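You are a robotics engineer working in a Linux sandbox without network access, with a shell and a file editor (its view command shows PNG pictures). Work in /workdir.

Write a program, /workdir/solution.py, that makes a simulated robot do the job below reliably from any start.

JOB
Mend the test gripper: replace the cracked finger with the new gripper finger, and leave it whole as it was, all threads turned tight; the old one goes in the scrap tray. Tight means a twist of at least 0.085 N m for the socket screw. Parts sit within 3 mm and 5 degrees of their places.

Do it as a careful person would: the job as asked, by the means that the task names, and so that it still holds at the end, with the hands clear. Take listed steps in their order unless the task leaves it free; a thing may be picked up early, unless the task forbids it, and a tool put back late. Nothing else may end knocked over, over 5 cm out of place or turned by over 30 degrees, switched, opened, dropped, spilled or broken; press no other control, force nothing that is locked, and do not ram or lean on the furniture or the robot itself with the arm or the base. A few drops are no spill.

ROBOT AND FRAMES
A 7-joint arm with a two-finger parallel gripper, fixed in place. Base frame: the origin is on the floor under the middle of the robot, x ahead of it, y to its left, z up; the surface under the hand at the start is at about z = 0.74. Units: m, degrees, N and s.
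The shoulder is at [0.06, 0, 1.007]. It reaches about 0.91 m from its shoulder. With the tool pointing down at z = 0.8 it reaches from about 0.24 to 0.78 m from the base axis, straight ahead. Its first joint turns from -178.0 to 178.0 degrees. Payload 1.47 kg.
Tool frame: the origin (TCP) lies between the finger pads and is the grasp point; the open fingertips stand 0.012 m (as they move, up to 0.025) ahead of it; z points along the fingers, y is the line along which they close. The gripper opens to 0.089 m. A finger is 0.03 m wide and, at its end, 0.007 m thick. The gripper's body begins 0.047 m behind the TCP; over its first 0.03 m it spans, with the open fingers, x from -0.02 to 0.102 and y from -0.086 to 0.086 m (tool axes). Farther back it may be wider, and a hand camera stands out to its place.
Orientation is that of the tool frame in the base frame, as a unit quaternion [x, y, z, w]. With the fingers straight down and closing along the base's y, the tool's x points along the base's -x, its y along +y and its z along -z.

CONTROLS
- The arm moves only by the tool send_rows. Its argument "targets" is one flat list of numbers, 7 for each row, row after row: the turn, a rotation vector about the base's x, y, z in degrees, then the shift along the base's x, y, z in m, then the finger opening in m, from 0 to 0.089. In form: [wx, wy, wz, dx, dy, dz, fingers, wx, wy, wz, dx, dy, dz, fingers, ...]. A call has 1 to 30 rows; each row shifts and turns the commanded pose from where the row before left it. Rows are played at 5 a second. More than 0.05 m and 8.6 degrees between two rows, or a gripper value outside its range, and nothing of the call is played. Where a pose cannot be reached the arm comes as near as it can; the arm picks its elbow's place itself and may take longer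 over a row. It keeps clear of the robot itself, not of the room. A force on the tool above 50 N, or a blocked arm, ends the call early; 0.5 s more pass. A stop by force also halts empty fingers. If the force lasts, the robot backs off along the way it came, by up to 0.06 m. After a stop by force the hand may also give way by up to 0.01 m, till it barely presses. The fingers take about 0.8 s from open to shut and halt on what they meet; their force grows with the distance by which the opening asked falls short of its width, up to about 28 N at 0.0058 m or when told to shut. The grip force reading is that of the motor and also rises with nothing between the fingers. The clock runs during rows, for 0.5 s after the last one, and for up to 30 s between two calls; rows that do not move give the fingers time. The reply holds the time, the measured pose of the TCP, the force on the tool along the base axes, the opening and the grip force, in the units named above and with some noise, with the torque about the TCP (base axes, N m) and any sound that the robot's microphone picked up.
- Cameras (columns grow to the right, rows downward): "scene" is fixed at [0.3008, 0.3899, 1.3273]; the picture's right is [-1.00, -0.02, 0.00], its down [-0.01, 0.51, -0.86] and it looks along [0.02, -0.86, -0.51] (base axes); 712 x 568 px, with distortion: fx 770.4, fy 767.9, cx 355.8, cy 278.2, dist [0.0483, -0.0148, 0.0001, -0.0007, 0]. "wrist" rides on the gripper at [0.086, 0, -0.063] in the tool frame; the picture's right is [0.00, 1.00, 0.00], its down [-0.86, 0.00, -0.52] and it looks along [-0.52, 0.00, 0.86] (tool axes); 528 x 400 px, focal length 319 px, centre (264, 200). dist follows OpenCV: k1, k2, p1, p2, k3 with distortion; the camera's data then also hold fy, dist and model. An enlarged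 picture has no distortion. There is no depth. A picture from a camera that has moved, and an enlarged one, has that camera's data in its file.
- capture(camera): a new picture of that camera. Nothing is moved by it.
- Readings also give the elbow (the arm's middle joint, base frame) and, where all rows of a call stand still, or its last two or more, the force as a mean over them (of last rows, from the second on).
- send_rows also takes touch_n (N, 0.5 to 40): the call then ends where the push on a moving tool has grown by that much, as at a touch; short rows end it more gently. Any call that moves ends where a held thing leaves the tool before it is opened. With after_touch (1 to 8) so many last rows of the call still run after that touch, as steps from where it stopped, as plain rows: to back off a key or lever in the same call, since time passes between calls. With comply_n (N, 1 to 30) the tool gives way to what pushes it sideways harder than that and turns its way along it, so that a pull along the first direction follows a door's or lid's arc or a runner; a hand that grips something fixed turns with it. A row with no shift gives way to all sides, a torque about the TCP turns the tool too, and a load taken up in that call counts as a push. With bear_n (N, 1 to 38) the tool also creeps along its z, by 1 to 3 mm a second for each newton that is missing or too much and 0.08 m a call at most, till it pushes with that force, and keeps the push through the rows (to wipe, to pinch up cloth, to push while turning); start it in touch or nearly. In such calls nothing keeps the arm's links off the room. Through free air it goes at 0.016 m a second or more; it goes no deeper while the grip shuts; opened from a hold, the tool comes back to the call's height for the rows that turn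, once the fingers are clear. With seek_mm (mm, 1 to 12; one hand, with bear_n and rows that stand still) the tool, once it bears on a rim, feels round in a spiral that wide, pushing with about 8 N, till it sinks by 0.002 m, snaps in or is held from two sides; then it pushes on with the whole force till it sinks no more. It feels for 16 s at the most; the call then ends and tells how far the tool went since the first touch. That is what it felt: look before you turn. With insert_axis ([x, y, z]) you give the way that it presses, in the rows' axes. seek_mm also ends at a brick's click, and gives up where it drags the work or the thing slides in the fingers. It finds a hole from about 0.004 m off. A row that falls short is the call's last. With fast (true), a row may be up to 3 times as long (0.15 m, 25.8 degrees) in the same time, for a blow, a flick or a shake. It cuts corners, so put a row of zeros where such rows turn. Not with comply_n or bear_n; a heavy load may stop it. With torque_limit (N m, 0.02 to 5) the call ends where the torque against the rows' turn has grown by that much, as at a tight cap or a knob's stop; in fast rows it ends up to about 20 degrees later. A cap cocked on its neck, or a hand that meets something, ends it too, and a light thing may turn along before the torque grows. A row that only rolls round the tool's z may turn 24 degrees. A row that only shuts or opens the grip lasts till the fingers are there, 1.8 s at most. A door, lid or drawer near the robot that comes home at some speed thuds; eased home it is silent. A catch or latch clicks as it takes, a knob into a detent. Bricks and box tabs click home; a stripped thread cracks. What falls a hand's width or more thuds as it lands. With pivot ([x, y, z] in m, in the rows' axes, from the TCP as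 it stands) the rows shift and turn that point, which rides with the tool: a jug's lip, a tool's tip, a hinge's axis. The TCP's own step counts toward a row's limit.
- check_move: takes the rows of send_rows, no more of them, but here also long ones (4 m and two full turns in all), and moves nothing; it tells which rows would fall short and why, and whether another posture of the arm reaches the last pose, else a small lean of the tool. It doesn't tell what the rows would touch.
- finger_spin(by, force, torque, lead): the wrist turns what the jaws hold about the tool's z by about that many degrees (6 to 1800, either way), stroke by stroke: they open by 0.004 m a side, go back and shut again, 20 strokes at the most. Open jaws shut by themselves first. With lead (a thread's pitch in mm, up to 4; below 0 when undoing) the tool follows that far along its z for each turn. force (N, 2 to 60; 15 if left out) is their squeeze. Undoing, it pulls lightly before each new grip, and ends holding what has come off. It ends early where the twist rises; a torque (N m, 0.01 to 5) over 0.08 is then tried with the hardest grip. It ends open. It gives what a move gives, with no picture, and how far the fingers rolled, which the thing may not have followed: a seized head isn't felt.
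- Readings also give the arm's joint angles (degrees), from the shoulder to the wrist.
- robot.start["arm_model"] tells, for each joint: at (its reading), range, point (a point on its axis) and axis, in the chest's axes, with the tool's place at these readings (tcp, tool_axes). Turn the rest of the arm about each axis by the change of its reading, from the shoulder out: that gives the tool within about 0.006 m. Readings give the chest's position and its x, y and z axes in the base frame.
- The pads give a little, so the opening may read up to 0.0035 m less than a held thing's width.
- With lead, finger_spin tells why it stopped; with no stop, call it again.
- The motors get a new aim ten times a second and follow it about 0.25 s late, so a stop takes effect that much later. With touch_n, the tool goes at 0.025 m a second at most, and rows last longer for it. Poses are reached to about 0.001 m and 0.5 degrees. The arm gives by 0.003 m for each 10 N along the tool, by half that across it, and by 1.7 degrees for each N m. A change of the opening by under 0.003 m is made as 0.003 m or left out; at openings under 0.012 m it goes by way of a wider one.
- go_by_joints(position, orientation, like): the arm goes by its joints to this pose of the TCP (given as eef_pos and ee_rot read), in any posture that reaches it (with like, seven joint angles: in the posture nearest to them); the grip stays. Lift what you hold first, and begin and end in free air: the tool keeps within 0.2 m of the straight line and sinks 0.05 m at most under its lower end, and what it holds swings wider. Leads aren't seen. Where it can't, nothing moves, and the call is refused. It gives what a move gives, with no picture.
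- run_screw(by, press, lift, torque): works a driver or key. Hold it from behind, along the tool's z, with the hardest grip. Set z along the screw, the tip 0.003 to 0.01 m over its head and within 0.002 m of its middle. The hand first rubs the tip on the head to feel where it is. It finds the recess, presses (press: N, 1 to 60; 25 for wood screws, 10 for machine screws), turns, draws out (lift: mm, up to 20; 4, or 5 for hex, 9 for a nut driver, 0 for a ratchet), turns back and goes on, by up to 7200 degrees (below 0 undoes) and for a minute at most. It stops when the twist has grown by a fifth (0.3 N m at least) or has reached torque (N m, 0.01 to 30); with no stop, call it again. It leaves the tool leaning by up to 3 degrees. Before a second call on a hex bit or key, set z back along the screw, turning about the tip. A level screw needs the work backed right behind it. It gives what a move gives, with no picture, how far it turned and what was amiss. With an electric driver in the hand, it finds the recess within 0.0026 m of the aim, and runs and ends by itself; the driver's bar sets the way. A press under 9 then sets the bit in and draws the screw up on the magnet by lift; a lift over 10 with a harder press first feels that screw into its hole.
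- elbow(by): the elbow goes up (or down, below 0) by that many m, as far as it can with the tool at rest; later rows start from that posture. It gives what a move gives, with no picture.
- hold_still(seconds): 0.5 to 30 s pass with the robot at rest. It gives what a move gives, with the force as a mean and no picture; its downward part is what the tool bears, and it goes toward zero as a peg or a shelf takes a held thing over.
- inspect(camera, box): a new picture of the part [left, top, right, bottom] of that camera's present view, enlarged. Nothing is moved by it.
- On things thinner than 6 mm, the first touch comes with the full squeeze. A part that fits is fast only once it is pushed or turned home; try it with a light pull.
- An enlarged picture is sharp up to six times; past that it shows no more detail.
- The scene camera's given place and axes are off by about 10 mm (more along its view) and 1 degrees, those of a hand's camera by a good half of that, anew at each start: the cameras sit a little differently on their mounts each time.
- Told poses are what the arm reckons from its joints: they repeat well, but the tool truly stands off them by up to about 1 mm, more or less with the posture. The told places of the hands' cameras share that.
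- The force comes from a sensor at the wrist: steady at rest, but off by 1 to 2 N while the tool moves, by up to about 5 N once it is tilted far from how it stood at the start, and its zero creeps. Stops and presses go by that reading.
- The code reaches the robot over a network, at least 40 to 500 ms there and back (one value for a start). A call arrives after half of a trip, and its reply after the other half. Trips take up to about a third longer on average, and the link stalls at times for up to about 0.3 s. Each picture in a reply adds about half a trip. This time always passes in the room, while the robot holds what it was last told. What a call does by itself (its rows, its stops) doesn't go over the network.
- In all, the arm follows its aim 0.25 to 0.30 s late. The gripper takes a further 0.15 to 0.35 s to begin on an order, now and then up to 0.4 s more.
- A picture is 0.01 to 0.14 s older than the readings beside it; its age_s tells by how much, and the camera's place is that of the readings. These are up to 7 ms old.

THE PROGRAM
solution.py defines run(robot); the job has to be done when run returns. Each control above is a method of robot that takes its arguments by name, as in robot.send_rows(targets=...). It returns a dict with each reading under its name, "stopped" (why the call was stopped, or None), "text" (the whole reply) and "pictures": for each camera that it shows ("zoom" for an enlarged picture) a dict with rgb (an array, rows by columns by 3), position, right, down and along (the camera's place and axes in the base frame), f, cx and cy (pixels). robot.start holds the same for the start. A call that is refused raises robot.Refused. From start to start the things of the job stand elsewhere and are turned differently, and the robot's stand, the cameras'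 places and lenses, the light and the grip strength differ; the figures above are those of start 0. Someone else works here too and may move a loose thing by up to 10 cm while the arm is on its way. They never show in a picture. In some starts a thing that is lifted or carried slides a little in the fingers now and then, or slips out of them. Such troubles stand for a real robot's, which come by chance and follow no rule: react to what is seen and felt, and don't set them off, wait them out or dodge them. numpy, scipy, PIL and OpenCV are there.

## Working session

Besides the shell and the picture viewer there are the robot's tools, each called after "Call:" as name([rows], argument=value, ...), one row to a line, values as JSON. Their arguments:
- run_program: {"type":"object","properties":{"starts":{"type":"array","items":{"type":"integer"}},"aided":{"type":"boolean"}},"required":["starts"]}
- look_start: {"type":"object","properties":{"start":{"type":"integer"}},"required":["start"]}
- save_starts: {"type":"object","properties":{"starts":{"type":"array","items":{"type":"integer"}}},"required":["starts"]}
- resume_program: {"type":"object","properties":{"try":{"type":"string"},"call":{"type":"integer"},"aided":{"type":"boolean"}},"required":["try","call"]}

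Start 0 reads:
t: 0.0
eef_pos: [0.3083, -0.3177, 1.0865]
ee_rot: [0.0, 1.0, 0.0, 0.0]
ft_force: [0.0, 0.0, 0.0]
wrist_torque: [0.0, 0.0, 0.0]
finger_gap: 0.0888
grip_force: 0.0
joint angles: [-50.3, -14.5, -1.4, 112.5, -0.4, 82.0, 128.3]
elbow: [0.0441, 0.017, 1.3041]
chest position: [-0.0001, -0.0001, 1.007]
chest axes: [[1.0, 0.0, 0.0], [0.0, 1.0, 0.0], [0.0, 0.0, 1.0]]
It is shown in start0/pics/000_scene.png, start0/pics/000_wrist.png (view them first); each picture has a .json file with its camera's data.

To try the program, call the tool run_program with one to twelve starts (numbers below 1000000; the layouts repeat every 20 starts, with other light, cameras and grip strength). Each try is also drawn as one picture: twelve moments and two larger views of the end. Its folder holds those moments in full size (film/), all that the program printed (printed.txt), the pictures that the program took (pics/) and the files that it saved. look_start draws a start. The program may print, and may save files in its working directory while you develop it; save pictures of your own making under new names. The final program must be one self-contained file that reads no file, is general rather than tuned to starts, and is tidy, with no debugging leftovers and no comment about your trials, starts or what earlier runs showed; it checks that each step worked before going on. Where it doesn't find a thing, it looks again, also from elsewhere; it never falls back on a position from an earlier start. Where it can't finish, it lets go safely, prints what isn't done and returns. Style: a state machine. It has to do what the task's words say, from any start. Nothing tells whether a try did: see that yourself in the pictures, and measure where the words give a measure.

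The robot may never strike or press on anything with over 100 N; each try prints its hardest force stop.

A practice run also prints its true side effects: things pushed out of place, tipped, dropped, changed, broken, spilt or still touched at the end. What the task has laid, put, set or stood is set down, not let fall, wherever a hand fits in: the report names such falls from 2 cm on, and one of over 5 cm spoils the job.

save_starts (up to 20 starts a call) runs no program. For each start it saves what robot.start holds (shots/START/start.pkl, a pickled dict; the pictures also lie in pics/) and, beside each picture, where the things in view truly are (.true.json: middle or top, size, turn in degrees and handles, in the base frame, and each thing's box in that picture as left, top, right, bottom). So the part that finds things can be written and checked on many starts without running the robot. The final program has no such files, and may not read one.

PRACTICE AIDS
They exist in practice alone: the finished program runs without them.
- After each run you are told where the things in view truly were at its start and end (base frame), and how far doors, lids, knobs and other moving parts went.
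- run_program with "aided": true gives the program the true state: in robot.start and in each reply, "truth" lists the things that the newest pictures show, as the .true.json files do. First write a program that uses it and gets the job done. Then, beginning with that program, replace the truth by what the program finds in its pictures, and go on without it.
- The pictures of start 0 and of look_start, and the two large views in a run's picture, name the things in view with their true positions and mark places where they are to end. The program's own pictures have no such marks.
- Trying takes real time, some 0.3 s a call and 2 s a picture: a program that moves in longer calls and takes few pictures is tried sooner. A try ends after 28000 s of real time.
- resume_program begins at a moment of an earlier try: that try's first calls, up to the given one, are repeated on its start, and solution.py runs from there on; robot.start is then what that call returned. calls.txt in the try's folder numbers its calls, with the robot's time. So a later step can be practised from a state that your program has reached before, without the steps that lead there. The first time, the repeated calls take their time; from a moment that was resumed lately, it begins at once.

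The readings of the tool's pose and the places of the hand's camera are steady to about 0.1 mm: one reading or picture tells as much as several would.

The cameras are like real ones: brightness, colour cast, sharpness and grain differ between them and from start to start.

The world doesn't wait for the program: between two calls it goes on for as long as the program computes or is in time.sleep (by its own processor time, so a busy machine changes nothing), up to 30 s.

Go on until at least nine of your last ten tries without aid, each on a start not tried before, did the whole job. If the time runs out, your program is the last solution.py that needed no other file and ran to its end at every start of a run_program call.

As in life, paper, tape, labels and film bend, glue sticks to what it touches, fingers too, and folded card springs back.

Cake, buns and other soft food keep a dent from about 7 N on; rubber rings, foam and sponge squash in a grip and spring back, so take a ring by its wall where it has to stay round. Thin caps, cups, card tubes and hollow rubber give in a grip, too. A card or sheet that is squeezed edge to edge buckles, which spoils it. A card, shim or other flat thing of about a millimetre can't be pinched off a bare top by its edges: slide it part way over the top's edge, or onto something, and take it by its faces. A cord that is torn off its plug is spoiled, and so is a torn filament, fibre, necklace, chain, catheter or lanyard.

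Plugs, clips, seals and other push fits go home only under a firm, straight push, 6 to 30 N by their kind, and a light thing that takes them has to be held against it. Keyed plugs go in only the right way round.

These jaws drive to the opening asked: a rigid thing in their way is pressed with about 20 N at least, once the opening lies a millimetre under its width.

```bash
cd /workdir; ls -laR . | head -50; cat start0/pics/*.json; nproc; free -g; python3 -c "import cv2, numpy, scipy; print(cv2.__version__, numpy.__version__, scipy.__version__)"; python3 --version
```

```text
.:
total 16
drwxr-xr-x  4 agent agent 4096 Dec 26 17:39 .
drwxr-xr-x 22 root  root  4096 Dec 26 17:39 ..
drwxr-xr-x  2 agent agent 4096 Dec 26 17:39 pics
drwxr-xr-x  3 agent agent 4096 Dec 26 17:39 start0

./pics:
total 8
drwxr-xr-x 2 agent agent 4096 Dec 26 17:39 .
drwxr-xr-x 4 agent agent 4096 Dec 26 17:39 ..

./start0:
total 12
drwxr-xr-x 3 agent agent 4096 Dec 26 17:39 .
drwxr-xr-x 4 agent agent 4096 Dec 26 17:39 ..
drwxr-xr-x 2 agent agent 4096 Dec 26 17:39 pics

./start0/pics:
total 920
drwxr-xr-x 2 agent agent   4096 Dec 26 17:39 .
drwxr-xr-x 3 agent agent   4096 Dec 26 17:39 ..
-rw-r--r-- 1 agent agent    277 Jan  1  1970 000_scene.json
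-rw-r--r-- 1 agent agent 603220 Jan  1  1970 000_scene.png
-rw-r--r-- 1 agent agent    196 Jan  1  1970 000_wrist.json
-rw-r--r-- 1 agent agent 315900 Jan  1  1970 000_wrist.png
{"position": [0.3008, 0.3899, 1.3273], "right": [-0.9997, -0.0242, 0.0], "down": [-0.0125, 0.5148, -0.8572], "along": [0.0207, -0.857, -0.5149], "f": 770.4, "cx": 355.8, "cy": 278.2, "fy": 767.9, "dist": [0.0483, -0.0148, 0.0001, -0.0007, 0], "model": "radial", "age_s": 0.108}{"position": [0.2217, -0.3174, 1.1495], "right": [0.0002, 1.0, -0.0011], "down": [0.8558, 0.0004, 0.5173], "along": [0.5173, -0.001, -0.8558], "f": 318.9, "cx": 264.0, "cy": 200.0, "age_s": 0.094}2
               total        used        free      shared  buff/cache   available
Mem:               3           0           3           0           0           3
Swap:              0           0           0
4.12.0 2.3.5 1.16.1
Python 3.13.15
```

View /workdir/start0/pics/000_scene.png

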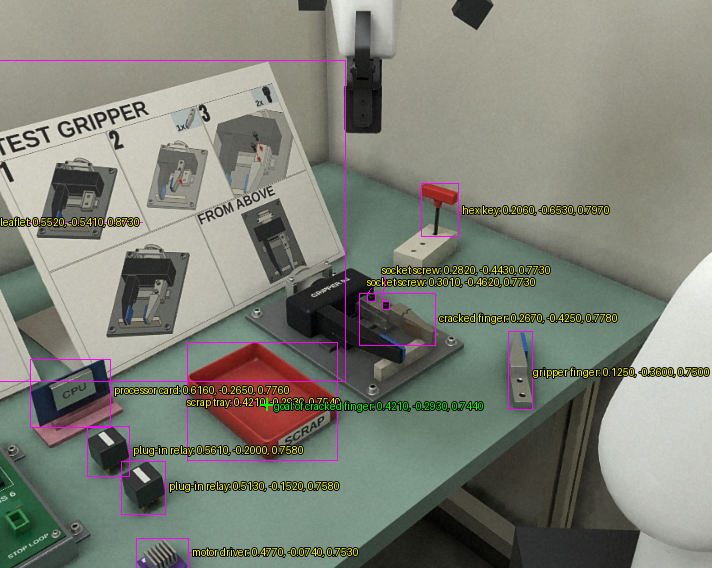

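View /workdir/start0/pics/000_wrist.png

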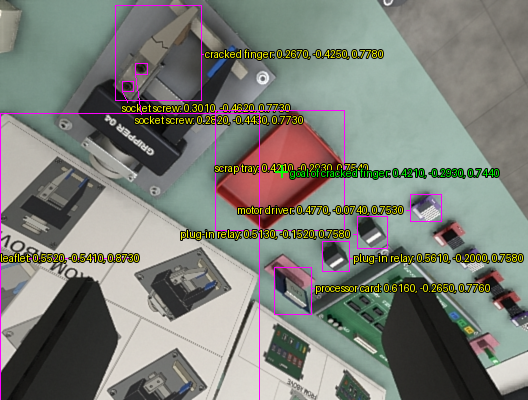

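Call:
save_starts(starts=[0,1,2,3,4,5,6,7,8,9,10,11,12,13,14,15,16,17,18,19])

```text
shots/0: start.pkl, pics/000_scene.true.json, pics/000_wrist.true.json
shots/1: start.pkl, pics/000_scene.true.json, pics/000_wrist.true.json
shots/2: start.pkl, pics/000_scene.true.json, pics/000_wrist.true.json
shots/3: start.pkl, pics/000_scene.true.json, pics/000_wrist.true.json
shots/4: start.pkl, pics/000_scene.true.json, pics/000_wrist.true.json
shots/5: start.pkl, pics/000_scene.true.json, pics/000_wrist.true.json
shots/6: start.pkl, pics/000_scene.true.json, pics/000_wrist.true.json
shots/7: start.pkl, pics/000_scene.true.json, pics/000_wrist.true.json
shots/8: start.pkl, pics/000_scene.true.json, pics/000_wrist.true.json
shots/9: start.pkl, pics/000_scene.true.json, pics/000_wrist.true.json
shots/10: start.pkl, pics/000_scene.true.json, pics/000_wrist.true.json
shots/11: start.pkl, pics/000_scene.true.json, pics/000_wrist.true.json
shots/12: start.pkl, pics/000_scene.true.json, pics/000_wrist.true.json
shots/13: start.pkl, pics/000_scene.true.json, pics/000_wrist.true.json
shots/14: start.pkl, pics/000_scene.true.json, pics/000_wrist.true.json
shots/15: start.pkl, pics/000_scene.true.json, pics/000_wrist.true.json
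shots/16: start.pkl, pics/000_scene.true.json, pics/000_wrist.true.json
shots/17: start.pkl, pics/000_scene.true.json, pics/000_wrist.true.json
shots/18: start.pkl, pics/000_scene.true.json, pics/000_wrist.true.json
shots/19: start.pkl, pics/000_scene.true.json, pics/000_wrist.true.json
```

```bash
cd /workdir; ls -R shots/0; cat shots/0/pics/000_scene.true.json; echo; cat shots/0/pics/000_wrist.true.json; echo; python3 -c "
import pickle
d=pickle.load(open('shots/0/start.pkl','rb'))
for k,v in d.items():
    if k=='pictures':
        for c,p in v.items(): print(c,{a:(b if a!='rgb' else b.shape) for a,b in p.items()})
    else: print(k,repr(v))
"
```

```text
shots/0:
pics
start.pkl

shots/0/pics:
000_scene.json
000_scene.png
000_scene.true.json
000_wrist.json
000_wrist.png
000_wrist.true.json
{"time_s": 0.0, "things": [{"name": "gripper finger", "centre": [0.125, -0.36, 0.75], "size": [0.025, 0.124, 0.02], "yaw": -2.0, "tilt": 0, "foot_top_z": [0.74, 0.76], "box": [508, 331, 532, 409]}, {"name": "socket screw", "centre": [0.301, -0.462, 0.773], "size": [0.01, 0.01, 0.021], "yaw": -135.0, "tilt": 0, "foot_top_z": [0.763, 0.784], "box": [367, 293, 375, 301]}, {"name": "socket screw", "centre": [0.282, -0.443, 0.773], "size": [0.01, 0.01, 0.021], "yaw": -135.0, "tilt": 0, "foot_top_z": [0.763, 0.784], "box": [382, 301, 389, 309]}, {"name": "cracked finger", "centre": [0.267, -0.425, 0.778], "size": [0.025, 0.124, 0.02], "yaw": -135.0, "tilt": 0, "foot_top_z": [0.768, 0.788], "box": [359, 293, 435, 345]}, {"name": "scrap", "top": [0.421, -0.293, 0.744], "size": [0.094, 0.144], "yaw": -135.0}, {"name": "scrap tray", "centre": [0.421, -0.293, 0.754], "size": [0.1, 0.15, 0.028], "yaw": -135.0, "tilt": 0, "foot_top_z": [0.74, 0.768], "box": [187, 342, 337, 460]}, {"name": "leaflet",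 "centre": [0.552, -0.541, 0.873], "size": [0.42, 0.193, 0.265], "yaw": -131.0, "tilt": 0, "foot_top_z": [0.74, 1.005], "box": [-13, 60, 345, 381]}, {"name": "plug-in relay", "centre": [0.513, -0.152, 0.758], "size": [0.028, 0.028, 0.036], "yaw": -135.0, "tilt": 0, "foot_top_z": [0.74, 0.776], "box": [121, 461, 165, 514]}, {"name": "plug-in relay", "centre": [0.561, -0.2, 0.758], "size": [0.028, 0.028, 0.036], "yaw": -135.0, "tilt": 0, "foot_top_z": [0.74, 0.776], "box": [87, 426, 129, 476]}, {"name": "hex key", "centre": [0.206, -0.653, 0.797], "size": [0.016, 0.056, 0.102], "yaw": -123.0, "tilt": 2, "foot_top_z": [0.745, 0.849], "handles": [[0.205, -0.652, 0.839]], "box": [421, 183, 458, 236]}, {"name": "processor card", "centre": [0.616, -0.265, 0.776], "size": [0.08, 0.012, 0.056], "yaw": -135.0, "tilt": 1, "foot_top_z": [0.748, 0.804], "box": [30, 359, 110, 427]}, {"name": "motor driver", "centre": [0.477, -0.074, 0.753], "size": [0.03, 0.034, 0.026], "yaw": -135.0, "tilt": 0, "foot_top_z": [0.74, 0.766], "box": [136, 538, 188, 572]}]}
{"time_s": 0.0, "things": [{"name": "gripper finger", "centre": [0.125, -0.36, 0.75], "size": [0.025, 0.124, 0.02], "yaw": -2.0, "tilt": 0, "foot_top_z": [0.74, 0.76]}, {"name": "socket screw", "centre": [0.301, -0.462, 0.773], "size": [0.01, 0.01, 0.021], "yaw": -135.0, "tilt": 0, "foot_top_z": [0.763, 0.784], "box": [122, 81, 133, 91]}, {"name": "socket screw", "centre": [0.282, -0.443, 0.773], "size": [0.01, 0.01, 0.021], "yaw": -135.0, "tilt": 0, "foot_top_z": [0.763, 0.784], "box": [135, 63, 147, 74]}, {"name": "cracked finger", "centre": [0.267, -0.425, 0.778], "size": [0.025, 0.124, 0.02], "yaw": -135.0, "tilt": 0, "foot_top_z": [0.768, 0.788], "box": [115, 5, 201, 100]}, {"name": "scrap", "top": [0.421, -0.293, 0.744], "size":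 [0.094, 0.144], "yaw": -135.0}, {"name": "scrap tray", "centre": [0.421, -0.293, 0.754], "size": [0.1, 0.15, 0.028], "yaw": -135.0, "tilt": 0, "foot_top_z": [0.74, 0.768], "box": [215, 110, 344, 230]}, {"name": "leaflet", "centre": [0.552, -0.541, 0.873], "size": [0.42, 0.193, 0.265], "yaw": -131.0, "tilt": 0, "foot_top_z": [0.74, 1.005], "box": [0, 113, 259, 400]}, {"name": "plug-in relay", "centre": [0.513, -0.152, 0.758], "size": [0.028, 0.028, 0.036], "yaw": -135.0, "tilt": 0, "foot_top_z": [0.74, 0.776], "box": [357, 216, 387, 248]}, {"name": "plug-in relay", "centre": [0.561, -0.2, 0.758], "size": [0.028, 0.028, 0.036], "yaw": -135.0, "tilt": 0, "foot_top_z": [0.74, 0.776], "box": [322, 241, 349, 271]}, {"name": "hex key", "centre": [0.206, -0.653, 0.797], "size": [0.016, 0.056, 0.102], "yaw": -123.0, "tilt": 2, "foot_top_z": [0.745, 0.849], "handles": [[0.205, -0.652, 0.839]]}, {"name": "processor card", "centre": [0.616, -0.265, 0.776], "size": [0.08, 0.012, 0.056], "yaw": -135.0, "tilt": 1, "foot_top_z": [0.748, 0.804], "box": [274, 267, 311, 314]}, {"name": "motor driver", "centre": [0.477, -0.074, 0.753], "size": [0.03, 0.034, 0.026], "yaw": -135.0, "tilt": 0, "foot_top_z": [0.74, 0.766], "box": [410, 194, 441, 221]}]}
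stopped None
text 't: 0.0\neef_pos: [0.3083, -0.3177, 1.0865]\nee_rot: [0.0, 1.0, 0.0, 0.0]\nft_force: [0.0, 0.0, 0.0]\nwrist_torque: [0.0, 0.0, 0.0]\nfinger_gap: 0.0888\ngrip_force: 0.0\njoint angles: [-50.3, -14.5, -1.4, 112.5, -0.4, 82.0, 128.3]\nelbow: [0.0441, 0.017, 1.3041]\nchest position: [-0.0001, -0.0001, 1.007]\nchest axes: [[1.0, 0.0, 0.0], [0.0, 1.0, 0.0], [0.0, 0.0, 1.0]]'
t 0.0
eef_pos [0.3083, -0.3177, 1.0865]
ee_rot [0.0, 1.0, 0.0, 0.0]
ft_force [0.0, 0.0, 0.0]
wrist_torque [0.0, 0.0, 0.0]
finger_gap 0.0888
grip_force 0.0
joint angles [-50.3, -14.5, -1.4, 112.5, -0.4, 82.0, 128.3]
elbow [0.0441, 0.017, 1.3041]
chest position [-0.0001, -0.0001, 1.007]
chest axes [[1.0, 0.0, 0.0], [0.0, 1.0, 0.0], [0.0, 0.0, 1.0]]
scene {'position': array([0.3008, 0.3899, 1.3273]), 'right': array([-0.9997, -0.0242,  0.    ]), 'down': array([-0.0125,  0.5148, -0.8572]), 'along': array([ 0.0207, -0.857 , -0.5149]), 'f': 770.4, 'cx': 355.8, 'cy': 278.2, 'fy': 767.9, 'dist': array([ 0.0483, -0.0148,  0.0001, -0.0007,  0.    ]), 'model': 'radial', 'age_s': 0.108, 'rgb': (568, 712, 3)}
wrist {'position': array([ 0.2217, -0.3174,  1.1495]), 'right': array([ 2.0e-04,  1.0e+00, -1.1e-03]), 'down': array([8.558e-01, 4.000e-04, 5.173e-01]), 'along': array([ 0.5173, -0.001 , -0.8558]), 'f': 318.9, 'cx': 264.0, 'cy': 200.0, 'age_s': 0.094, 'rgb': (400, 528, 3)}
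arm_model {'at': [-50.33, -14.54, -1.42, 112.49, -0.36, 82.03, 128.34], 'range': [[-175.0, 175.0], [-116.0, 118.0], [-175.0, 175.0], [-3.0, 181.0], [-175.0, 175.0], [-95.0, 178.0], [-175.0, 175.0]], 'point': [[0.06, 0.0, 0.0], [0.06, 0.0, 0.0], [0.013, 0.0566, 0.2836], [0.0445, 0.0167, 0.2968], [0.2612, -0.2581, 0.3262], [0.2612, -0.2581, 0.3262], [0.3083, -0.3177, 0.2292]], 'axis': [[0.0, 0.0, 1.0], [0.7697, 0.6384, 0.0], [-0.1603, 0.1933, 0.968], [0.7848, 0.6197, 0.0062], [0.6144, -0.7768, -0.1383], [0.7843, 0.6204, 0.0], [0.0002, -0.0003, -1.0]], 'slides': [False, False, False, False, False, False, False], 'tcp': [0.3084, -0.3177, 0.0794], 'tool_axes': [[-1.0, -0.0001, -0.0002], [-0.0001, 1.0, -0.0003], [0.0002, -0.0003, -1.0]]}
```

```bash
cd /workdir; python3 -c "
import json,pickle
for s in range(20):
    t=json.load(open(f'shots/{s}/pics/000_scene.true.json'))['things']
    w=json.load(open(f'shots/{s}/pics/000_wrist.true.json'))['things']
    d=pickle.load(open(f'shots/{s}/start.pkl','rb'))
    print('---',s,d['eef_pos'],d['ee_rot'],d['joint angles'],d['pictures']['scene']['position'],d['pictures']['scene']['along'],d['pictures']['scene']['rgb'].shape,d['pictures']['wrist']['rgb'].shape,d['pictures']['wrist']['f'])
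    wb={x['name']:('box' in x) for x in w}
    for x in t:
        if x['name'] in('scrap',):continue
        print('   ',x['name'],x.get('centre'),x['size'],x['yaw'],x.get('tilt'),x.get('foot_top_z'),x.get('box'),wb.get(x['name']))
"
```

```text
--- 0 [0.3083, -0.3177, 1.0865] [0.0, 1.0, 0.0, 0.0] [-50.3, -14.5, -1.4, 112.5, -0.4, 82.0, 128.3] [0.3008 0.3899 1.3273] [ 0.0207 -0.857  -0.5149] (568, 712, 3) (400, 528, 3) 318.9
    gripper finger [0.125, -0.36, 0.75] [0.025, 0.124, 0.02] -2.0 0 [0.74, 0.76] [508, 331, 532, 409] False
    socket screw [0.301, -0.462, 0.773] [0.01, 0.01, 0.021] -135.0 0 [0.763, 0.784] [367, 293, 375, 301] True
    socket screw [0.282, -0.443, 0.773] [0.01, 0.01, 0.021] -135.0 0 [0.763, 0.784] [382, 301, 389, 309] True
    cracked finger [0.267, -0.425, 0.778] [0.025, 0.124, 0.02] -135.0 0 [0.768, 0.788] [359, 293, 435, 345] True
    scrap tray [0.421, -0.293, 0.754] [0.1, 0.15, 0.028] -135.0 0 [0.74, 0.768] [187, 342, 337, 460] True
    leaflet [0.552, -0.541, 0.873] [0.42, 0.193, 0.265] -131.0 0 [0.74, 1.005] [-13, 60, 345, 381] True
    plug-in relay [0.513, -0.152, 0.758] [0.028, 0.028, 0.036] -135.0 0 [0.74, 0.776] [121, 461, 165, 514] True
    plug-in relay [0.561, -0.2, 0.758] [0.028, 0.028, 0.036] -135.0 0 [0.74, 0.776] [87, 426, 129, 476] True
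    hex key [0.206, -0.653, 0.797] [0.016, 0.056, 0.102] -123.0 2 [0.745, 0.849] [421, 183, 458, 236] False
    processor card [0.616, -0.265, 0.776] [0.08, 0.012, 0.056] -135.0 1 [0.748, 0.804] [30, 359, 110, 427] True
    motor driver [0.477, -0.074, 0.753] [0.03, 0.034, 0.026] -135.0 0 [0.74, 0.766] [136, 538, 188, 572] True
--- 1 [0.1775, 0.355, 1.0405] [0.0, 1.0, 0.0, 0.0] [72.5, -20.4, -0.7, 125.2, -0.2, 75.2, -108.1] [-0.2267  0.0706  1.4434] [ 0.5508  0.5161 -0.6559] (568, 712, 3) (400, 528, 3) 318.9
    gripper finger [0.332, 0.534, 0.75] [0.025, 0.124, 0.02] -96.0 0 [0.74, 0.76] None True
    socket screw [0.214, 0.639, 0.773] [0.01, 0.01, 0.021] 0.0 0 [0.763, 0.784] [255, 291, 263, 300] True
    socket screw [0.214, 0.613, 0.773] [0.01, 0.01, 0.021] 0.0 0 [0.763, 0.784] [270, 302, 278, 311] True
    cracked finger [0.212, 0.589, 0.778] [0.025, 0.124, 0.02] 0.0 0 [0.768, 0.788] [247, 290, 312, 349] True
    hex key [0.36, 0.664, 0.797] [0.016, 0.056, 0.102] -7.0 2 [0.745, 0.849] None True
    scrap tray [0.01, 0.605, 0.754] [0.1, 0.15, 0.028] 0.0 0 [0.74, 0.768] [57, 355, 218, 496] False
--- 2 [0.4143, 0.2062, 1.0336] [0.0, 1.0, 0.0, 0.0] [65.4, -15.8, -31.1, 119.8, -8.4, 74.0, -142.4] [-0.1556  0.4227  1.5461] [ 0.5894 -0.1552 -0.7928] (568, 712, 3) (400, 528, 3) 318.9
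    gripper finger [0.43, 0.16, 0.75] [0.025, 0.124, 0.02] 113.0 0 [0.74, 0.76] [413, 217, 470, 279] True
    socket screw [0.426, 0.336, 0.773] [0.01, 0.01, 0.021] -45.0 0 [0.763, 0.784] [326, 257, 332, 264] True
    socket screw [0.408, 0.317, 0.773] [0.01, 0.01, 0.021] -45.0 0 [0.763, 0.784] [340, 264, 348, 271] True
    cracked finger [0.389, 0.302, 0.778] [0.025, 0.124, 0.02] -45.0 0 [0.768, 0.788] [318, 255, 394, 300] True
    hex key [0.572, 0.228, 0.797] [0.016, 0.056, 0.102] -14.0 2 [0.745, 0.849] [355, 145, 391, 184] True
    tool block [0.548, 0.235, 0.756] [0.104, 0.048, 0.032] -14.0 0 [0.74, 0.772] [357, 171, 387, 231] True
    scrap tray [0.258, 0.456, 0.754] [0.1, 0.15, 0.028] -45.0 0 [0.74, 0.768] [206, 333, 338, 446] True
--- 3 [0.373, 0.3816, 1.0992] [0.0, 1.0, -0.001, -0.001] [50.0, 3.5, 0.7, 91.1, 0.0, 85.5, -129.3] [-0.132   0.6595  1.4824] [ 0.6083 -0.3475 -0.7136] (568, 712, 3) (400, 528, 3) 318.9
    gripper finger [0.458, 0.197, 0.75] [0.025, 0.124, 0.02] 26.0 0 [0.74, 0.76] [391, 245, 442, 299] True
    socket screw [0.497, 0.407, 0.773] [0.01, 0.01, 0.021] -45.0 0 [0.763, 0.784] [284, 284, 291, 291] True
    socket screw [0.479, 0.388, 0.773] [0.01, 0.01, 0.021] -45.0 0 [0.763, 0.784] [301, 287, 308, 294] True
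    cracked finger [0.46, 0.373, 0.778] [0.025, 0.124, 0.02] -45.0 0 [0.768, 0.788] [278, 282, 359, 312] True
    scrap tray [0.329, 0.527, 0.754] [0.1, 0.15, 0.028] -45.0 0 [0.74, 0.768] [192, 367, 327, 465] True
    hex key [0.648, 0.274, 0.797] [0.016, 0.056, 0.102] -34.0 2 [0.745, 0.849] [301, 170, 336, 210] True
    tool block [0.628, 0.29, 0.756] [0.104, 0.048, 0.032] -34.0 0 [0.74, 0.772] [298, 199, 333, 254] True
--- 4 [0.4371, -0.202, 1.0096] [0.0, 1.0, -0.002, 0.002] [-46.7, -10.1, 17.3, 120.2, 3.1, 69.2, 149.2] [ 0.2765 -0.2864  1.7166] [ 0.0433 -0.254  -0.9662] (568, 712, 3) (400, 528, 3) 318.9
    gripper finger [0.171, -0.567, 0.75] [0.025, 0.124, 0.02] 162.0 0 [0.74, 0.76] [432, 256, 482, 328] False
    socket screw [0.336, -0.497, 0.773] [0.01, 0.01, 0.021] -135.0 0 [0.763, 0.784] [339, 311, 345, 318] False
    socket screw [0.317, -0.479, 0.773] [0.01, 0.01, 0.021] -135.0 0 [0.763, 0.784] [348, 325, 356, 332] False
    cracked finger [0.302, -0.46, 0.778] [0.025, 0.124, 0.02] -135.0 0 [0.768, 0.788] [331, 305, 385, 382] False
    plug-in relay [0.548, -0.187, 0.758] [0.028, 0.028, 0.036] -135.0 0 [0.74, 0.776] None True
    motor driver [0.513, -0.11, 0.753] [0.03, 0.034, 0.026] -135.0 0 [0.74, 0.766] None True
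    scrap tray [0.456, -0.329, 0.754] [0.1, 0.15, 0.028] -135.0 0 [0.74, 0.768] [180, 355, 296, 482] True
    plug-in relay [0.596, -0.236, 0.758] [0.028, 0.028, 0.036] -135.0 0 [0.74, 0.776] [106, 453, 139, 483] True
    motor driver [0.562, -0.06, 0.755] [0.03, 0.04, 0.031] -135.0 0 [0.74, 0.771] None True
    processor card [0.651, -0.3, 0.776] [0.08, 0.012, 0.056] -135.0 1 [0.748, 0.804] [59, 393, 124, 430] True
    card stand [0.653, -0.302, 0.748] [0.084, 0.044, 0.016] -135.0 0 [0.74, 0.756] [68, 385, 135, 443] True
    motor driver [0.612, -0.011, 0.753] [0.03, 0.034, 0.026] -135.0 0 [0.74, 0.766] None True
    motor driver [0.661, 0.039, 0.755] [0.03, 0.04, 0.031] -135.0 0 [0.74, 0.771] None True
--- 5 [0.4581, 0.1922, 1.0417] [0.0, 1.0, 0.0, 0.001] [42.1, -7.5, -15.3, 112.6, -2.1, 74.6, -152.5] [-0.1545  0.4605  1.5478] [ 0.5894 -0.172  -0.7893] (568, 712, 3) (400, 528, 3) 318.9
    gripper finger [0.475, 0.235, 0.75] [0.025, 0.124, 0.02] -126.0 0 [0.74, 0.76] [357, 218, 403, 287] True
    socket screw [0.426, 0.407, 0.773] [0.01, 0.01, 0.021] -45.0 0 [0.763, 0.784] [262, 286, 270, 295] True
    socket screw [0.408, 0.388, 0.773] [0.01, 0.01, 0.021] -45.0 0 [0.763, 0.784] [280, 295, 287, 304] True
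    cracked finger [0.389, 0.373, 0.778] [0.025, 0.124, 0.02] -45.0 0 [0.768, 0.788] [254, 283, 340, 337] True
    hex key [0.536, 0.279, 0.797] [0.016, 0.056, 0.102] -41.0 2 [0.745, 0.849] [320, 168, 360, 216] True
    tool block [0.517, 0.297, 0.756] [0.104, 0.048, 0.032] -41.0 0 [0.74, 0.772] [298, 197, 362, 272] True
    leaflet [0.646, 0.539, 0.873] [0.42, 0.193, 0.265] -43.0 0 [0.74, 1.005] [-15, -18, 279, 344] True
--- 6 [0.0115, 0.5122, 1.0445] [0.0, 1.0, 0.0, 0.0] [94.9, 6.9, 0.5, 95.9, -0.1, 77.2, -84.6] [-0.2428  0.6696  1.4771] [ 0.728  -0.1428 -0.6705] (568, 712, 3) (400, 528, 3) 318.9
    gripper finger [0.474, 0.246, 0.75] [0.025, 0.124, 0.02] -57.0 0 [0.74, 0.76] None True
    socket screw [0.462, 0.442, 0.773] [0.01, 0.01, 0.021] -45.0 0 [0.763, 0.784] [418, 289, 426, 297] True
    socket screw [0.443, 0.424, 0.773] [0.01, 0.01, 0.021] -45.0 0 [0.763, 0.784] [435, 296, 443, 304] True
    cracked finger [0.425, 0.408, 0.778] [0.025, 0.124, 0.02] -45.0 0 [0.768, 0.788] [410, 287, 482, 331] True
    motor driver [0.074, 0.619, 0.753] [0.03, 0.034, 0.026] -45.0 0 [0.74, 0.766] None True
    motor driver [0.025, 0.668, 0.755] [0.03, 0.04, 0.031] -45.0 0 [0.74, 0.771] None True
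    plug-in relay [0.152, 0.654, 0.758] [0.028, 0.028, 0.036] -45.0 0 [0.74, 0.776] [277, 517, 316, 564] True
    motor driver [-0.025, 0.718, 0.753] [0.03, 0.034, 0.026] -45.0 0 [0.74, 0.766] None True
    plug-in relay [0.2, 0.702, 0.758] [0.028, 0.028, 0.036] -45.0 0 [0.74, 0.776] [225, 484, 264, 530] True
    motor driver [-0.074, 0.767, 0.755] [0.03, 0.04, 0.031] -45.0 0 [0.74, 0.771] None True
    scrap tray [0.293, 0.562, 0.754] [0.1, 0.15, 0.028] -45.0 0 [0.74, 0.768] [283, 361, 426, 485] True
    processor card [0.265, 0.757, 0.776] [0.08, 0.012, 0.056] -45.0 1 [0.748, 0.804] [154, 414, 213, 493] True
--- 7 [0.2069, -0.387, 1.0732] [-0.001, 1.0, 0.0, 0.0] [-68.6, -12.6, -0.5, 112.8, -0.1, 79.8, 110.8] [0.516  0.1848 1.506 ] [-0.2528 -0.6432 -0.7228] (568, 712, 3) (400, 528, 3) 318.9
    gripper finger [0.118, -0.479, 0.75] [0.025, 0.124, 0.02] -153.0 0 [0.74, 0.76] [401, 241, 463, 286] True
    socket screw [0.301, -0.462, 0.773] [0.01, 0.01, 0.021] -135.0 0 [0.763, 0.784] [331, 281, 337, 288] True
    socket screw [0.282, -0.443, 0.773] [0.01, 0.01, 0.021] -135.0 0 [0.763, 0.784] [346, 286, 353, 294] True
    cracked finger [0.267, -0.425, 0.778] [0.025, 0.124, 0.02] -135.0 0 [0.768, 0.788] [324, 280, 400, 316] True
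    hex key [0.224, -0.644, 0.797] [0.016, 0.056, 0.102] -117.0 2 [0.745, 0.849] [322, 169, 355, 209] True
    tool block [0.238, -0.622, 0.756] [0.104, 0.048, 0.032] -117.0 0 [0.74, 0.772] [318, 197, 353, 251] True
    scrap tray [0.421, -0.293, 0.754] [0.1, 0.15, 0.028] -135.0 0 [0.74, 0.768] [229, 356, 357, 458] True
--- 8 [0.3609, -0.0857, 1.0972] [-0.001, 1.0, -0.001, 0.0] [-105.7, -66.0, 42.9, 119.9, 42.2, 112.1, 113.8] [0.1736 0.5688 1.3999] [ 0.3277 -0.6988 -0.6359] (568, 712, 3) (400, 528, 3) 318.9
    gripper finger [0.373, -0.229, 0.75] [0.025, 0.124, 0.02] -35.0 0 [0.74, 0.76] [430, 265, 513, 306] True
    socket screw [0.489, -0.064, 0.773] [0.01, 0.01, 0.021] -90.0 0 [0.763, 0.784] [340, 309, 348, 317] True
    socket screw [0.463, -0.064, 0.773] [0.01, 0.01, 0.021] -90.0 0 [0.763, 0.784] [359, 315, 367, 323] True
    cracked finger [0.439, -0.061, 0.778] [0.025, 0.124, 0.02] -90.0 0 [0.768, 0.788] [332, 308, 426, 353] True
    hex key [0.499, -0.257, 0.797] [0.016, 0.056, 0.102] -100.0 2 [0.745, 0.849] [381, 185, 419, 237] True
    tool block [0.505, -0.232, 0.756] [0.104, 0.048, 0.032] -100.0 0 [0.74, 0.772] [352, 223, 421, 286] True
    scrap tray [0.455, 0.14, 0.754] [0.1, 0.15, 0.028] -90.0 0 [0.74, 0.768] [203, 393, 369, 522] True
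--- 9 [0.2173, 0.3425, 1.0826] [0.0, 1.0, 0.0, 0.0] [65.1, -19.7, 0.2, 117.8, 0.1, 81.9, -114.7] [0.0576 0.6918 1.4077] [ 0.5211 -0.5514 -0.6515] (568, 712, 3) (400, 528, 3) 318.9
    gripper finger [0.575, 0.046, 0.75] [0.025, 0.124, 0.02] -171.0 0 [0.74, 0.76] [353, 250, 412, 301] True
    socket screw [0.568, 0.265, 0.773] [0.01, 0.01, 0.021] -45.0 0 [0.763, 0.784] [268, 335, 276, 344] True
    socket screw [0.549, 0.247, 0.773] [0.01, 0.01, 0.021] -45.0 0 [0.763, 0.784] [289, 334, 298, 343] True
    cracked finger [0.531, 0.232, 0.778] [0.025, 0.124, 0.02] -45.0 0 [0.768, 0.788] [262, 328, 364, 353] True
    motor driver [0.18, 0.442, 0.753] [0.03, 0.034, 0.026] -45.0 0 [0.74, 0.766] None True
    plug-in relay [0.258, 0.477, 0.758] [0.028, 0.028, 0.036] -45.0 0 [0.74, 0.776] None True
    motor driver [0.131, 0.491, 0.755] [0.03, 0.04, 0.031] -45.0 0 [0.74, 0.771] None True
    plug-in relay [0.306, 0.525, 0.758] [0.028, 0.028, 0.036] -45.0 0 [0.74, 0.776] None True
    scrap tray [0.4, 0.385, 0.754] [0.1, 0.15, 0.028] -45.0 0 [0.74, 0.768] [221, 444, 375, 547] True
    processor card [0.371, 0.58, 0.776] [0.08, 0.012, 0.056] -45.0 1 [0.748, 0.804] None True
    card stand [0.373, 0.582, 0.748] [0.084, 0.044, 0.016] -45.0 0 [0.74, 0.756] None True
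--- 10 [0.4359, -0.1557, 1.0189] [0.001, 1.0, -0.001, 0.001] [-42.0, -14.4, 17.6, 122.7, 4.5, 71.0, 153.6] [ 0.1657 -0.1983  1.7175] [ 0.0103 -0.1971 -0.9803] (568, 712, 3) (400, 528, 3) 318.9
    gripper finger [0.094, -0.467, 0.75] [0.025, 0.124, 0.02] 85.0 0 [0.74, 0.76] [374, 219, 452, 247] False
    socket screw [0.23, -0.462, 0.773] [0.01, 0.01, 0.021] -135.0 0 [0.763, 0.784] [322, 222, 328, 230] False
    socket screw [0.211, -0.443, 0.773] [0.01, 0.01, 0.021] -135.0 0 [0.763, 0.784] [333, 235, 340, 242] False
    cracked finger [0.196, -0.425, 0.778] [0.025, 0.124, 0.02] -135.0 0 [0.768, 0.788] [315, 217, 372, 285] False
    plug-in relay [0.442, -0.152, 0.758] [0.028, 0.028, 0.036] -135.0 0 [0.74, 0.776] [154, 412, 182, 431] True
    plug-in relay [0.49, -0.2, 0.758] [0.028, 0.028, 0.036] -135.0 0 [0.74, 0.776] [121, 378, 153, 405] True
    motor driver [0.407, -0.074, 0.753] [0.03, 0.034, 0.026] -135.0 0 [0.74, 0.766] None True
    processor card [0.545, -0.265, 0.776] [0.08, 0.012, 0.056] -135.0 1 [0.748, 0.804] [85, 323, 128, 357] True
    motor driver [0.456, -0.025, 0.755] [0.03, 0.04, 0.031] -135.0 0 [0.74, 0.771] [131, 504, 148, 535] True
    card stand [0.547, -0.267, 0.748] [0.084, 0.044, 0.016] -135.0 0 [0.74, 0.756] [92, 316, 141, 372] True
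    scrap tray [0.35, -0.294, 0.754] [0.1, 0.15, 0.028] -135.0 0 [0.74, 0.768] [182, 277, 296, 391] True
    motor driver [0.506, 0.025, 0.753] [0.03, 0.034, 0.026] -135.0 0 [0.74, 0.766] [92, 536, 124, 571] True
    motor driver [0.555, 0.074, 0.755] [0.03, 0.04, 0.031] -135.0 0 [0.74, 0.771] None True
    motor driver [0.605, 0.124, 0.755] [0.03, 0.04, 0.031] -135.0 0 [0.74, 0.771] None True
    leaflet [0.826, -0.247, 0.873] [0.42, 0.193, 0.265] -135.0 0 [0.74, 1.005] [-11, 215, 74, 371] True
--- 11 [0.327, -0.3926, 1.1053] [0.0, 1.0, 0.001, -0.001] [-55.4, -0.1, -0.4, 94.3, 0.0, 85.9, 124.2] [0.617  0.1355 1.4684] [-0.2981 -0.6454 -0.7033] (568, 712, 3) (400, 528, 3) 318.9
    gripper finger [0.167, -0.515, 0.75] [0.025, 0.124, 0.02] -1.0 0 [0.74, 0.76] [420, 239, 461, 297] False
    socket screw [0.406, -0.497, 0.773] [0.01, 0.01, 0.021] -135.0 0 [0.763, 0.784] [303, 302, 310, 309] True
    socket screw [0.388, -0.479, 0.773] [0.01, 0.01, 0.021] -135.0 0 [0.763, 0.784] [319, 306, 326, 313] True
    cracked finger [0.373, -0.46, 0.778] [0.025, 0.124, 0.02] -135.0 0 [0.768, 0.788] [297, 300, 377, 334] True
    hex key [0.327, -0.646, 0.797] [0.016, 0.056, 0.102] -125.0 2 [0.745, 0.849] [299, 198, 334, 239] True
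    scrap tray [0.527, -0.329, 0.754] [0.1, 0.15, 0.028] -135.0 0 [0.74, 0.768] [200, 383, 337, 489] True
    tool block [0.344, -0.626, 0.756] [0.104, 0.048, 0.032] -125.0 0 [0.74, 0.772] [292, 226, 334, 284] True
--- 12 [0.1319, 0.4104, 1.1039] [0.0, 1.0, 0.0, 0.0] [79.9, -11.6, 0.1, 106.9, 0.0, 84.7, -100.0] [-0.3643  0.2675  1.3483] [ 0.8554  0.0954 -0.5091] (568, 712, 3) (400, 528, 3) 318.9
    gripper finger [0.339, 0.273, 0.75] [0.025, 0.124, 0.02] 27.0 0 [0.74, 0.76] [363, 366, 469, 406] True
    socket screw [0.462, 0.371, 0.773] [0.01, 0.01, 0.021] -45.0 0 [0.763, 0.784] [344, 292, 351, 300] True
    socket screw [0.443, 0.353, 0.773] [0.01, 0.01, 0.021] -45.0 0 [0.763, 0.784] [356, 301, 363, 309] True
    cracked finger [0.425, 0.338, 0.778] [0.025, 0.124, 0.02] -45.0 0 [0.768, 0.788] [335, 291, 402, 349] True
    motor driver [0.074, 0.548, 0.753] [0.03, 0.034, 0.026] -45.0 0 [0.74, 0.766] [71, 520, 119, 568] True
    plug-in relay [0.152, 0.583, 0.758] [0.028, 0.028, 0.036] -45.0 0 [0.74, 0.776] [69, 443, 112, 494] True
    scrap tray [0.293, 0.491, 0.754] [0.1, 0.15, 0.028] -45.0 0 [0.74, 0.768] [152, 334, 293, 452] True
    motor driver [0.025, 0.598, 0.755] [0.03, 0.04, 0.031] -45.0 0 [0.74, 0.771] [-7, 557, 29, 574] True
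    plug-in relay [0.2, 0.631, 0.758] [0.028, 0.028, 0.036] -45.0 0 [0.74, 0.776] [45, 407, 85, 454] True
    processor card [0.265, 0.686, 0.776] [0.08, 0.012, 0.056] -45.0 1 [0.748, 0.804] [-4, 340, 79, 402] True
--- 13 [0.3556, 0.3882, 1.0823] [0.001, 1.0, 0.0, 0.0] [50.0, 1.9, 2.8, 95.8, -0.1, 82.3, -127.1] [-0.4004  0.3318  1.5008] [ 0.6851  0.0627 -0.7258] (568, 712, 3) (400, 528, 3) 318.9
    gripper finger [0.316, 0.329, 0.75] [0.025, 0.124, 0.02] 6.0 0 [0.74, 0.76] [373, 280, 462, 301] True
    socket screw [0.214, 0.489, 0.773] [0.01, 0.01, 0.021] 0.0 0 [0.763, 0.784] [289, 317, 296, 326] False
    socket screw [0.214, 0.463, 0.773] [0.01, 0.01, 0.021] 0.0 0 [0.763, 0.784] [308, 319, 316, 328] False
    cracked finger [0.212, 0.439, 0.778] [0.025, 0.124, 0.02] 0.0 0 [0.768, 0.788] [282, 315, 377, 341] False
    hex key [0.392, 0.576, 0.797] [0.016, 0.056, 0.102] 5.0 2 [0.745, 0.849] [231, 189, 271, 233] True
    tool block [0.366, 0.576, 0.756] [0.104, 0.048, 0.032] 5.0 0 [0.74, 0.772] [230, 220, 274, 284] True
--- 14 [0.3009, -0.3211, 1.0258] [-0.004, 1.0, -0.001, -0.002] [-52.6, -14.9, -0.4, 122.7, -0.3, 72.2, 126.8] [0.0926 0.3668 1.3642] [ 0.5365 -0.622  -0.5703] (568, 712, 3) (400, 528, 3) 318.9
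    gripper finger [0.529, -0.325, 0.75] [0.025, 0.124, 0.02] -38.0 0 [0.74, 0.76] [400, 282, 482, 305] True
    socket screw [0.639, -0.164, 0.773] [0.01, 0.01, 0.021] -90.0 0 [0.763, 0.784] [313, 292, 319, 299] True
    socket screw [0.613, -0.164, 0.773] [0.01, 0.01, 0.021] -90.0 0 [0.763, 0.784] [326, 299, 332, 307] True
    cracked finger [0.589, -0.161, 0.778] [0.025, 0.124, 0.02] -90.0 0 [0.768, 0.788] [305, 291, 373, 339] True
    hex key [0.667, -0.334, 0.797] [0.016, 0.056, 0.102] -68.0 2 [0.745, 0.849] [360, 201, 396, 247] True
    tool block [0.659, -0.309, 0.756] [0.104, 0.048, 0.032] -68.0 0 [0.74, 0.772] [345, 235, 394, 291] True
--- 15 [0.278, 0.2352, 1.0016] [0.0, 1.0, 0.001, 0.001] [46.4, -30.8, 0.7, 139.6, 0.3, 71.0, -133.2] [-0.0086  0.8168  1.389 ] [ 0.5861 -0.5497 -0.5953] (568, 712, 3) (400, 528, 3) 318.9
    gripper finger [0.548, 0.119, 0.75] [0.025, 0.124, 0.02] -86.0 0 [0.74, 0.76] [404, 262, 467, 302] True
    socket screw [0.568, 0.336, 0.773] [0.01, 0.01, 0.021] -45.0 0 [0.763, 0.784] [324, 314, 331, 321] True
    socket screw [0.549, 0.317, 0.773] [0.01, 0.01, 0.021] -45.0 0 [0.763, 0.784] [342, 315, 349, 322] True
    cracked finger [0.531, 0.302, 0.778] [0.025, 0.124, 0.02] -45.0 0 [0.768, 0.788] [319, 310, 406, 331] True
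    scrap tray [0.4, 0.456, 0.754] [0.1, 0.15, 0.028] -45.0 0 [0.74, 0.768] [280, 403, 410, 482] True
    plug-in relay [0.258, 0.548, 0.758] [0.028, 0.028, 0.036] -45.0 0 [0.74, 0.776] [361, 544, 389, 568] False
    hex key [0.664, 0.152, 0.797] [0.016, 0.056, 0.102] -48.0 2 [0.745, 0.849] [355, 207, 390, 249] True
    plug-in relay [0.306, 0.596, 0.758] [0.028, 0.028, 0.036] -45.0 0 [0.74, 0.776] [291, 544, 322, 569] False
    tool block [0.648, 0.173, 0.756] [0.104, 0.048, 0.032] -48.0 0 [0.74, 0.772] [353, 239, 385, 291] True
--- 16 [0.4261, 0.1798, 1.0707] [0.0, 1.0, -0.001, 0.0] [79.2, -20.6, -44.2, 113.9, -14.4, 81.4, -140.9] [-0.0508  0.3564  1.3982] [ 0.593  -0.5395 -0.5977] (568, 712, 3) (400, 528, 3) 318.9
    gripper finger [0.412, -0.358, 0.75] [0.025, 0.124, 0.02] 2.0 0 [0.74, 0.76] [478, 279, 548, 331] False
    socket screw [0.489, -0.164, 0.773] [0.01, 0.01, 0.021] -90.0 0 [0.763, 0.784] [369, 315, 376, 323] False
    socket screw [0.463, -0.164, 0.773] [0.01, 0.01, 0.021] -90.0 0 [0.763, 0.784] [383, 325, 391, 333] False
    cracked finger [0.439, -0.161, 0.778] [0.025, 0.124, 0.02] -90.0 0 [0.768, 0.788] [361, 313, 435, 375] False
    plug-in relay [0.42, 0.205, 0.758] [0.028, 0.028, 0.036] -90.0 0 [0.74, 0.776] [120, 506, 163, 557] True
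    plug-in relay [0.488, 0.205, 0.758] [0.028, 0.028, 0.036] -90.0 0 [0.74, 0.776] [87, 466, 129, 514] True
    processor card [0.572, 0.198, 0.776] [0.08, 0.012, 0.056] -90.0 1 [0.748, 0.804] [30, 393, 112, 461] True
    motor driver [0.34, 0.235, 0.753] [0.03, 0.034, 0.026] -90.0 0 [0.74, 0.766] None True
    motor driver [0.34, 0.305, 0.755] [0.03, 0.04, 0.031] -90.0 0 [0.74, 0.771] None True
    scrap tray [0.455, 0.04, 0.754] [0.1, 0.15, 0.028] -90.0 0 [0.74, 0.768] [186, 369, 334, 499] True
    card stand [0.575, 0.198, 0.748] [0.084, 0.044, 0.016] -90.0 0 [0.74, 0.756] [34, 424, 124, 483] True
    motor driver [0.34, 0.375, 0.753] [0.03, 0.034, 0.026] -90.0 0 [0.74, 0.766] None True
    motor driver [0.34, 0.445, 0.755] [0.03, 0.04, 0.031] -90.0 0 [0.74, 0.771] None True
--- 17 [0.4173, 0.0209, 1.0881] [0.0, 1.0, 0.001, 0.002] [78.8, -46.0, -48.7, 117.5, -33.0, 95.5, -143.3] [0.1322 0.5704 1.4361] [ 0.3224 -0.6745 -0.6642] (568, 712, 3) (400, 528, 3) 318.9
    gripper finger [0.38, -0.199, 0.75] [0.025, 0.124, 0.02] -119.0 0 [0.74, 0.76] [402, 238, 456, 289] True
    socket screw [0.539, -0.014, 0.773] [0.01, 0.01, 0.021] -90.0 0 [0.763, 0.784] [277, 283, 284, 290] True
    socket screw [0.513, -0.014, 0.773] [0.01, 0.01, 0.021] -90.0 0 [0.763, 0.784] [292, 288, 300, 296] True
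    cracked finger [0.489, -0.011, 0.778] [0.025, 0.124, 0.02] -90.0 0 [0.768, 0.788] [271, 281, 348, 322] True
    hex key [0.624, -0.189, 0.797] [0.016, 0.056, 0.102] -91.0 2 [0.745, 0.849] [274, 167, 307, 213] True
    scrap tray [0.505, 0.19, 0.754] [0.1, 0.15, 0.028] -90.0 0 [0.74, 0.768] [145, 357, 290, 469] True
    tool block [0.626, -0.163, 0.756] [0.104, 0.048, 0.032] -91.0 0 [0.74, 0.772] [253, 199, 313, 256] True
--- 18 [0.4591, -0.2614, 1.0488] [-0.001, 1.0, 0.0, 0.0] [-32.8, -0.5, -0.5, 104.1, 0.0, 76.4, 146.7] [0.2628 0.8026 1.5737] [ 0.1494 -0.7839 -0.6026] (568, 712, 3) (400, 528, 3) 318.9
    gripper finger [0.404, -0.292, 0.75] [0.025, 0.124, 0.02] -139.0 0 [0.74, 0.76] [358, 251, 399, 294] True
    socket screw [0.489, -0.164, 0.773] [0.01, 0.01, 0.021] -90.0 0 [0.763, 0.784] [314, 292, 321, 299] True
    socket screw [0.463, -0.164, 0.773] [0.01, 0.01, 0.021] -90.0 0 [0.763, 0.784] [330, 294, 336, 300] True
    cracked finger [0.439, -0.161, 0.778] [0.025, 0.124, 0.02] -90.0 0 [0.768, 0.788] [309, 291, 384, 313] True
    hex key [0.524, -0.367, 0.797] [0.016, 0.056, 0.102] -78.0 2 [0.745, 0.849] [307, 193, 338, 231] True
    tool block [0.521, -0.341, 0.756] [0.104, 0.048, 0.032] -78.0 0 [0.74, 0.772] [307, 223, 335, 268] True
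    leaflet [0.751, -0.103, 0.873] [0.42, 0.193, 0.265] -100.0 0 [0.74, 1.005] [-8, 113, 262, 424] True
    scrap tray [0.455, 0.04, 0.754] [0.1, 0.15, 0.028] -90.0 0 [0.74, 0.768] [251, 362, 366, 436] True
--- 19 [0.2073, 0.3327, 1.0999] [0.0, 1.0, 0.0, 0.0] [66.6, -21.8, -0.4, 116.7, -0.2, 85.1, -113.7] [-0.3366  0.3767  1.2173] [ 0.8876 -0.2493 -0.3874] (568, 712, 3) (400, 528, 3) 318.9
    gripper finger [0.559, 0.039, 0.75] [0.025, 0.124, 0.02] 123.0 0 [0.74, 0.76] [380, 294, 456, 337] True
    socket screw [0.568, 0.194, 0.773] [0.01, 0.01, 0.021] -45.0 0 [0.763, 0.784] [298, 301, 305, 308] True
    socket screw [0.549, 0.176, 0.773] [0.01, 0.01, 0.021] -45.0 0 [0.763, 0.784] [315, 305, 322, 313] True
    cracked finger [0.531, 0.161, 0.778] [0.025, 0.124, 0.02] -45.0 0 [0.768, 0.788] [290, 303, 375, 335] True
    plug-in relay [0.258, 0.407, 0.758] [0.028, 0.028, 0.036] -45.0 0 [0.74, 0.776] [118, 470, 167, 526] True
    motor driver [0.18, 0.371, 0.753] [0.03, 0.034, 0.026] -45.0 0 [0.74, 0.766] [164, 533, 220, 572] True
    motor driver [0.131, 0.421, 0.755] [0.03, 0.04, 0.031] -45.0 0 [0.74, 0.771] None True
    plug-in relay [0.306, 0.455, 0.758] [0.028, 0.028, 0.036] -45.0 0 [0.74, 0.776] [63, 449, 111, 502] True
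    processor card [0.371, 0.509, 0.776] [0.08, 0.012, 0.056] -45.0 1 [0.748, 0.804] [-13, 388, 63, 471] True
    scrap tray [0.4, 0.315, 0.754] [0.1, 0.15, 0.028] -45.0 0 [0.74, 0.768] [144, 358, 308, 457] True
    card stand [0.373, 0.511, 0.748] [0.084, 0.044, 0.016] -45.0 0 [0.74, 0.756] [-13, 428, 81, 492] True
```

```bash
cd /workdir; mkdir -p dev; python3 -c "
import cv2,numpy as np
for k in range(4):
    ims=[cv2.resize(cv2.imread(f'shots/{s}/pics/000_scene.png'),(640,510)) for s in range(k*6,min(20,k*6+6))]
    while len(ims)<6: ims.append(np.zeros_like(ims[0]))
    cv2.imwrite(f'dev/sc{k}.png',np.vstack([np.hstack(ims[:3]),np.hstack(ims[3:])]))
ims=[cv2.resize(cv2.imread(f'shots/{s}/pics/000_wrist.png'),(396,300)) for s in range(20)]
cv2.imwrite('dev/wr.png',np.vstack([np.hstack(ims[i*5:i*5+5]) for i in range(4)]))
"
```

```text
(no output)
```

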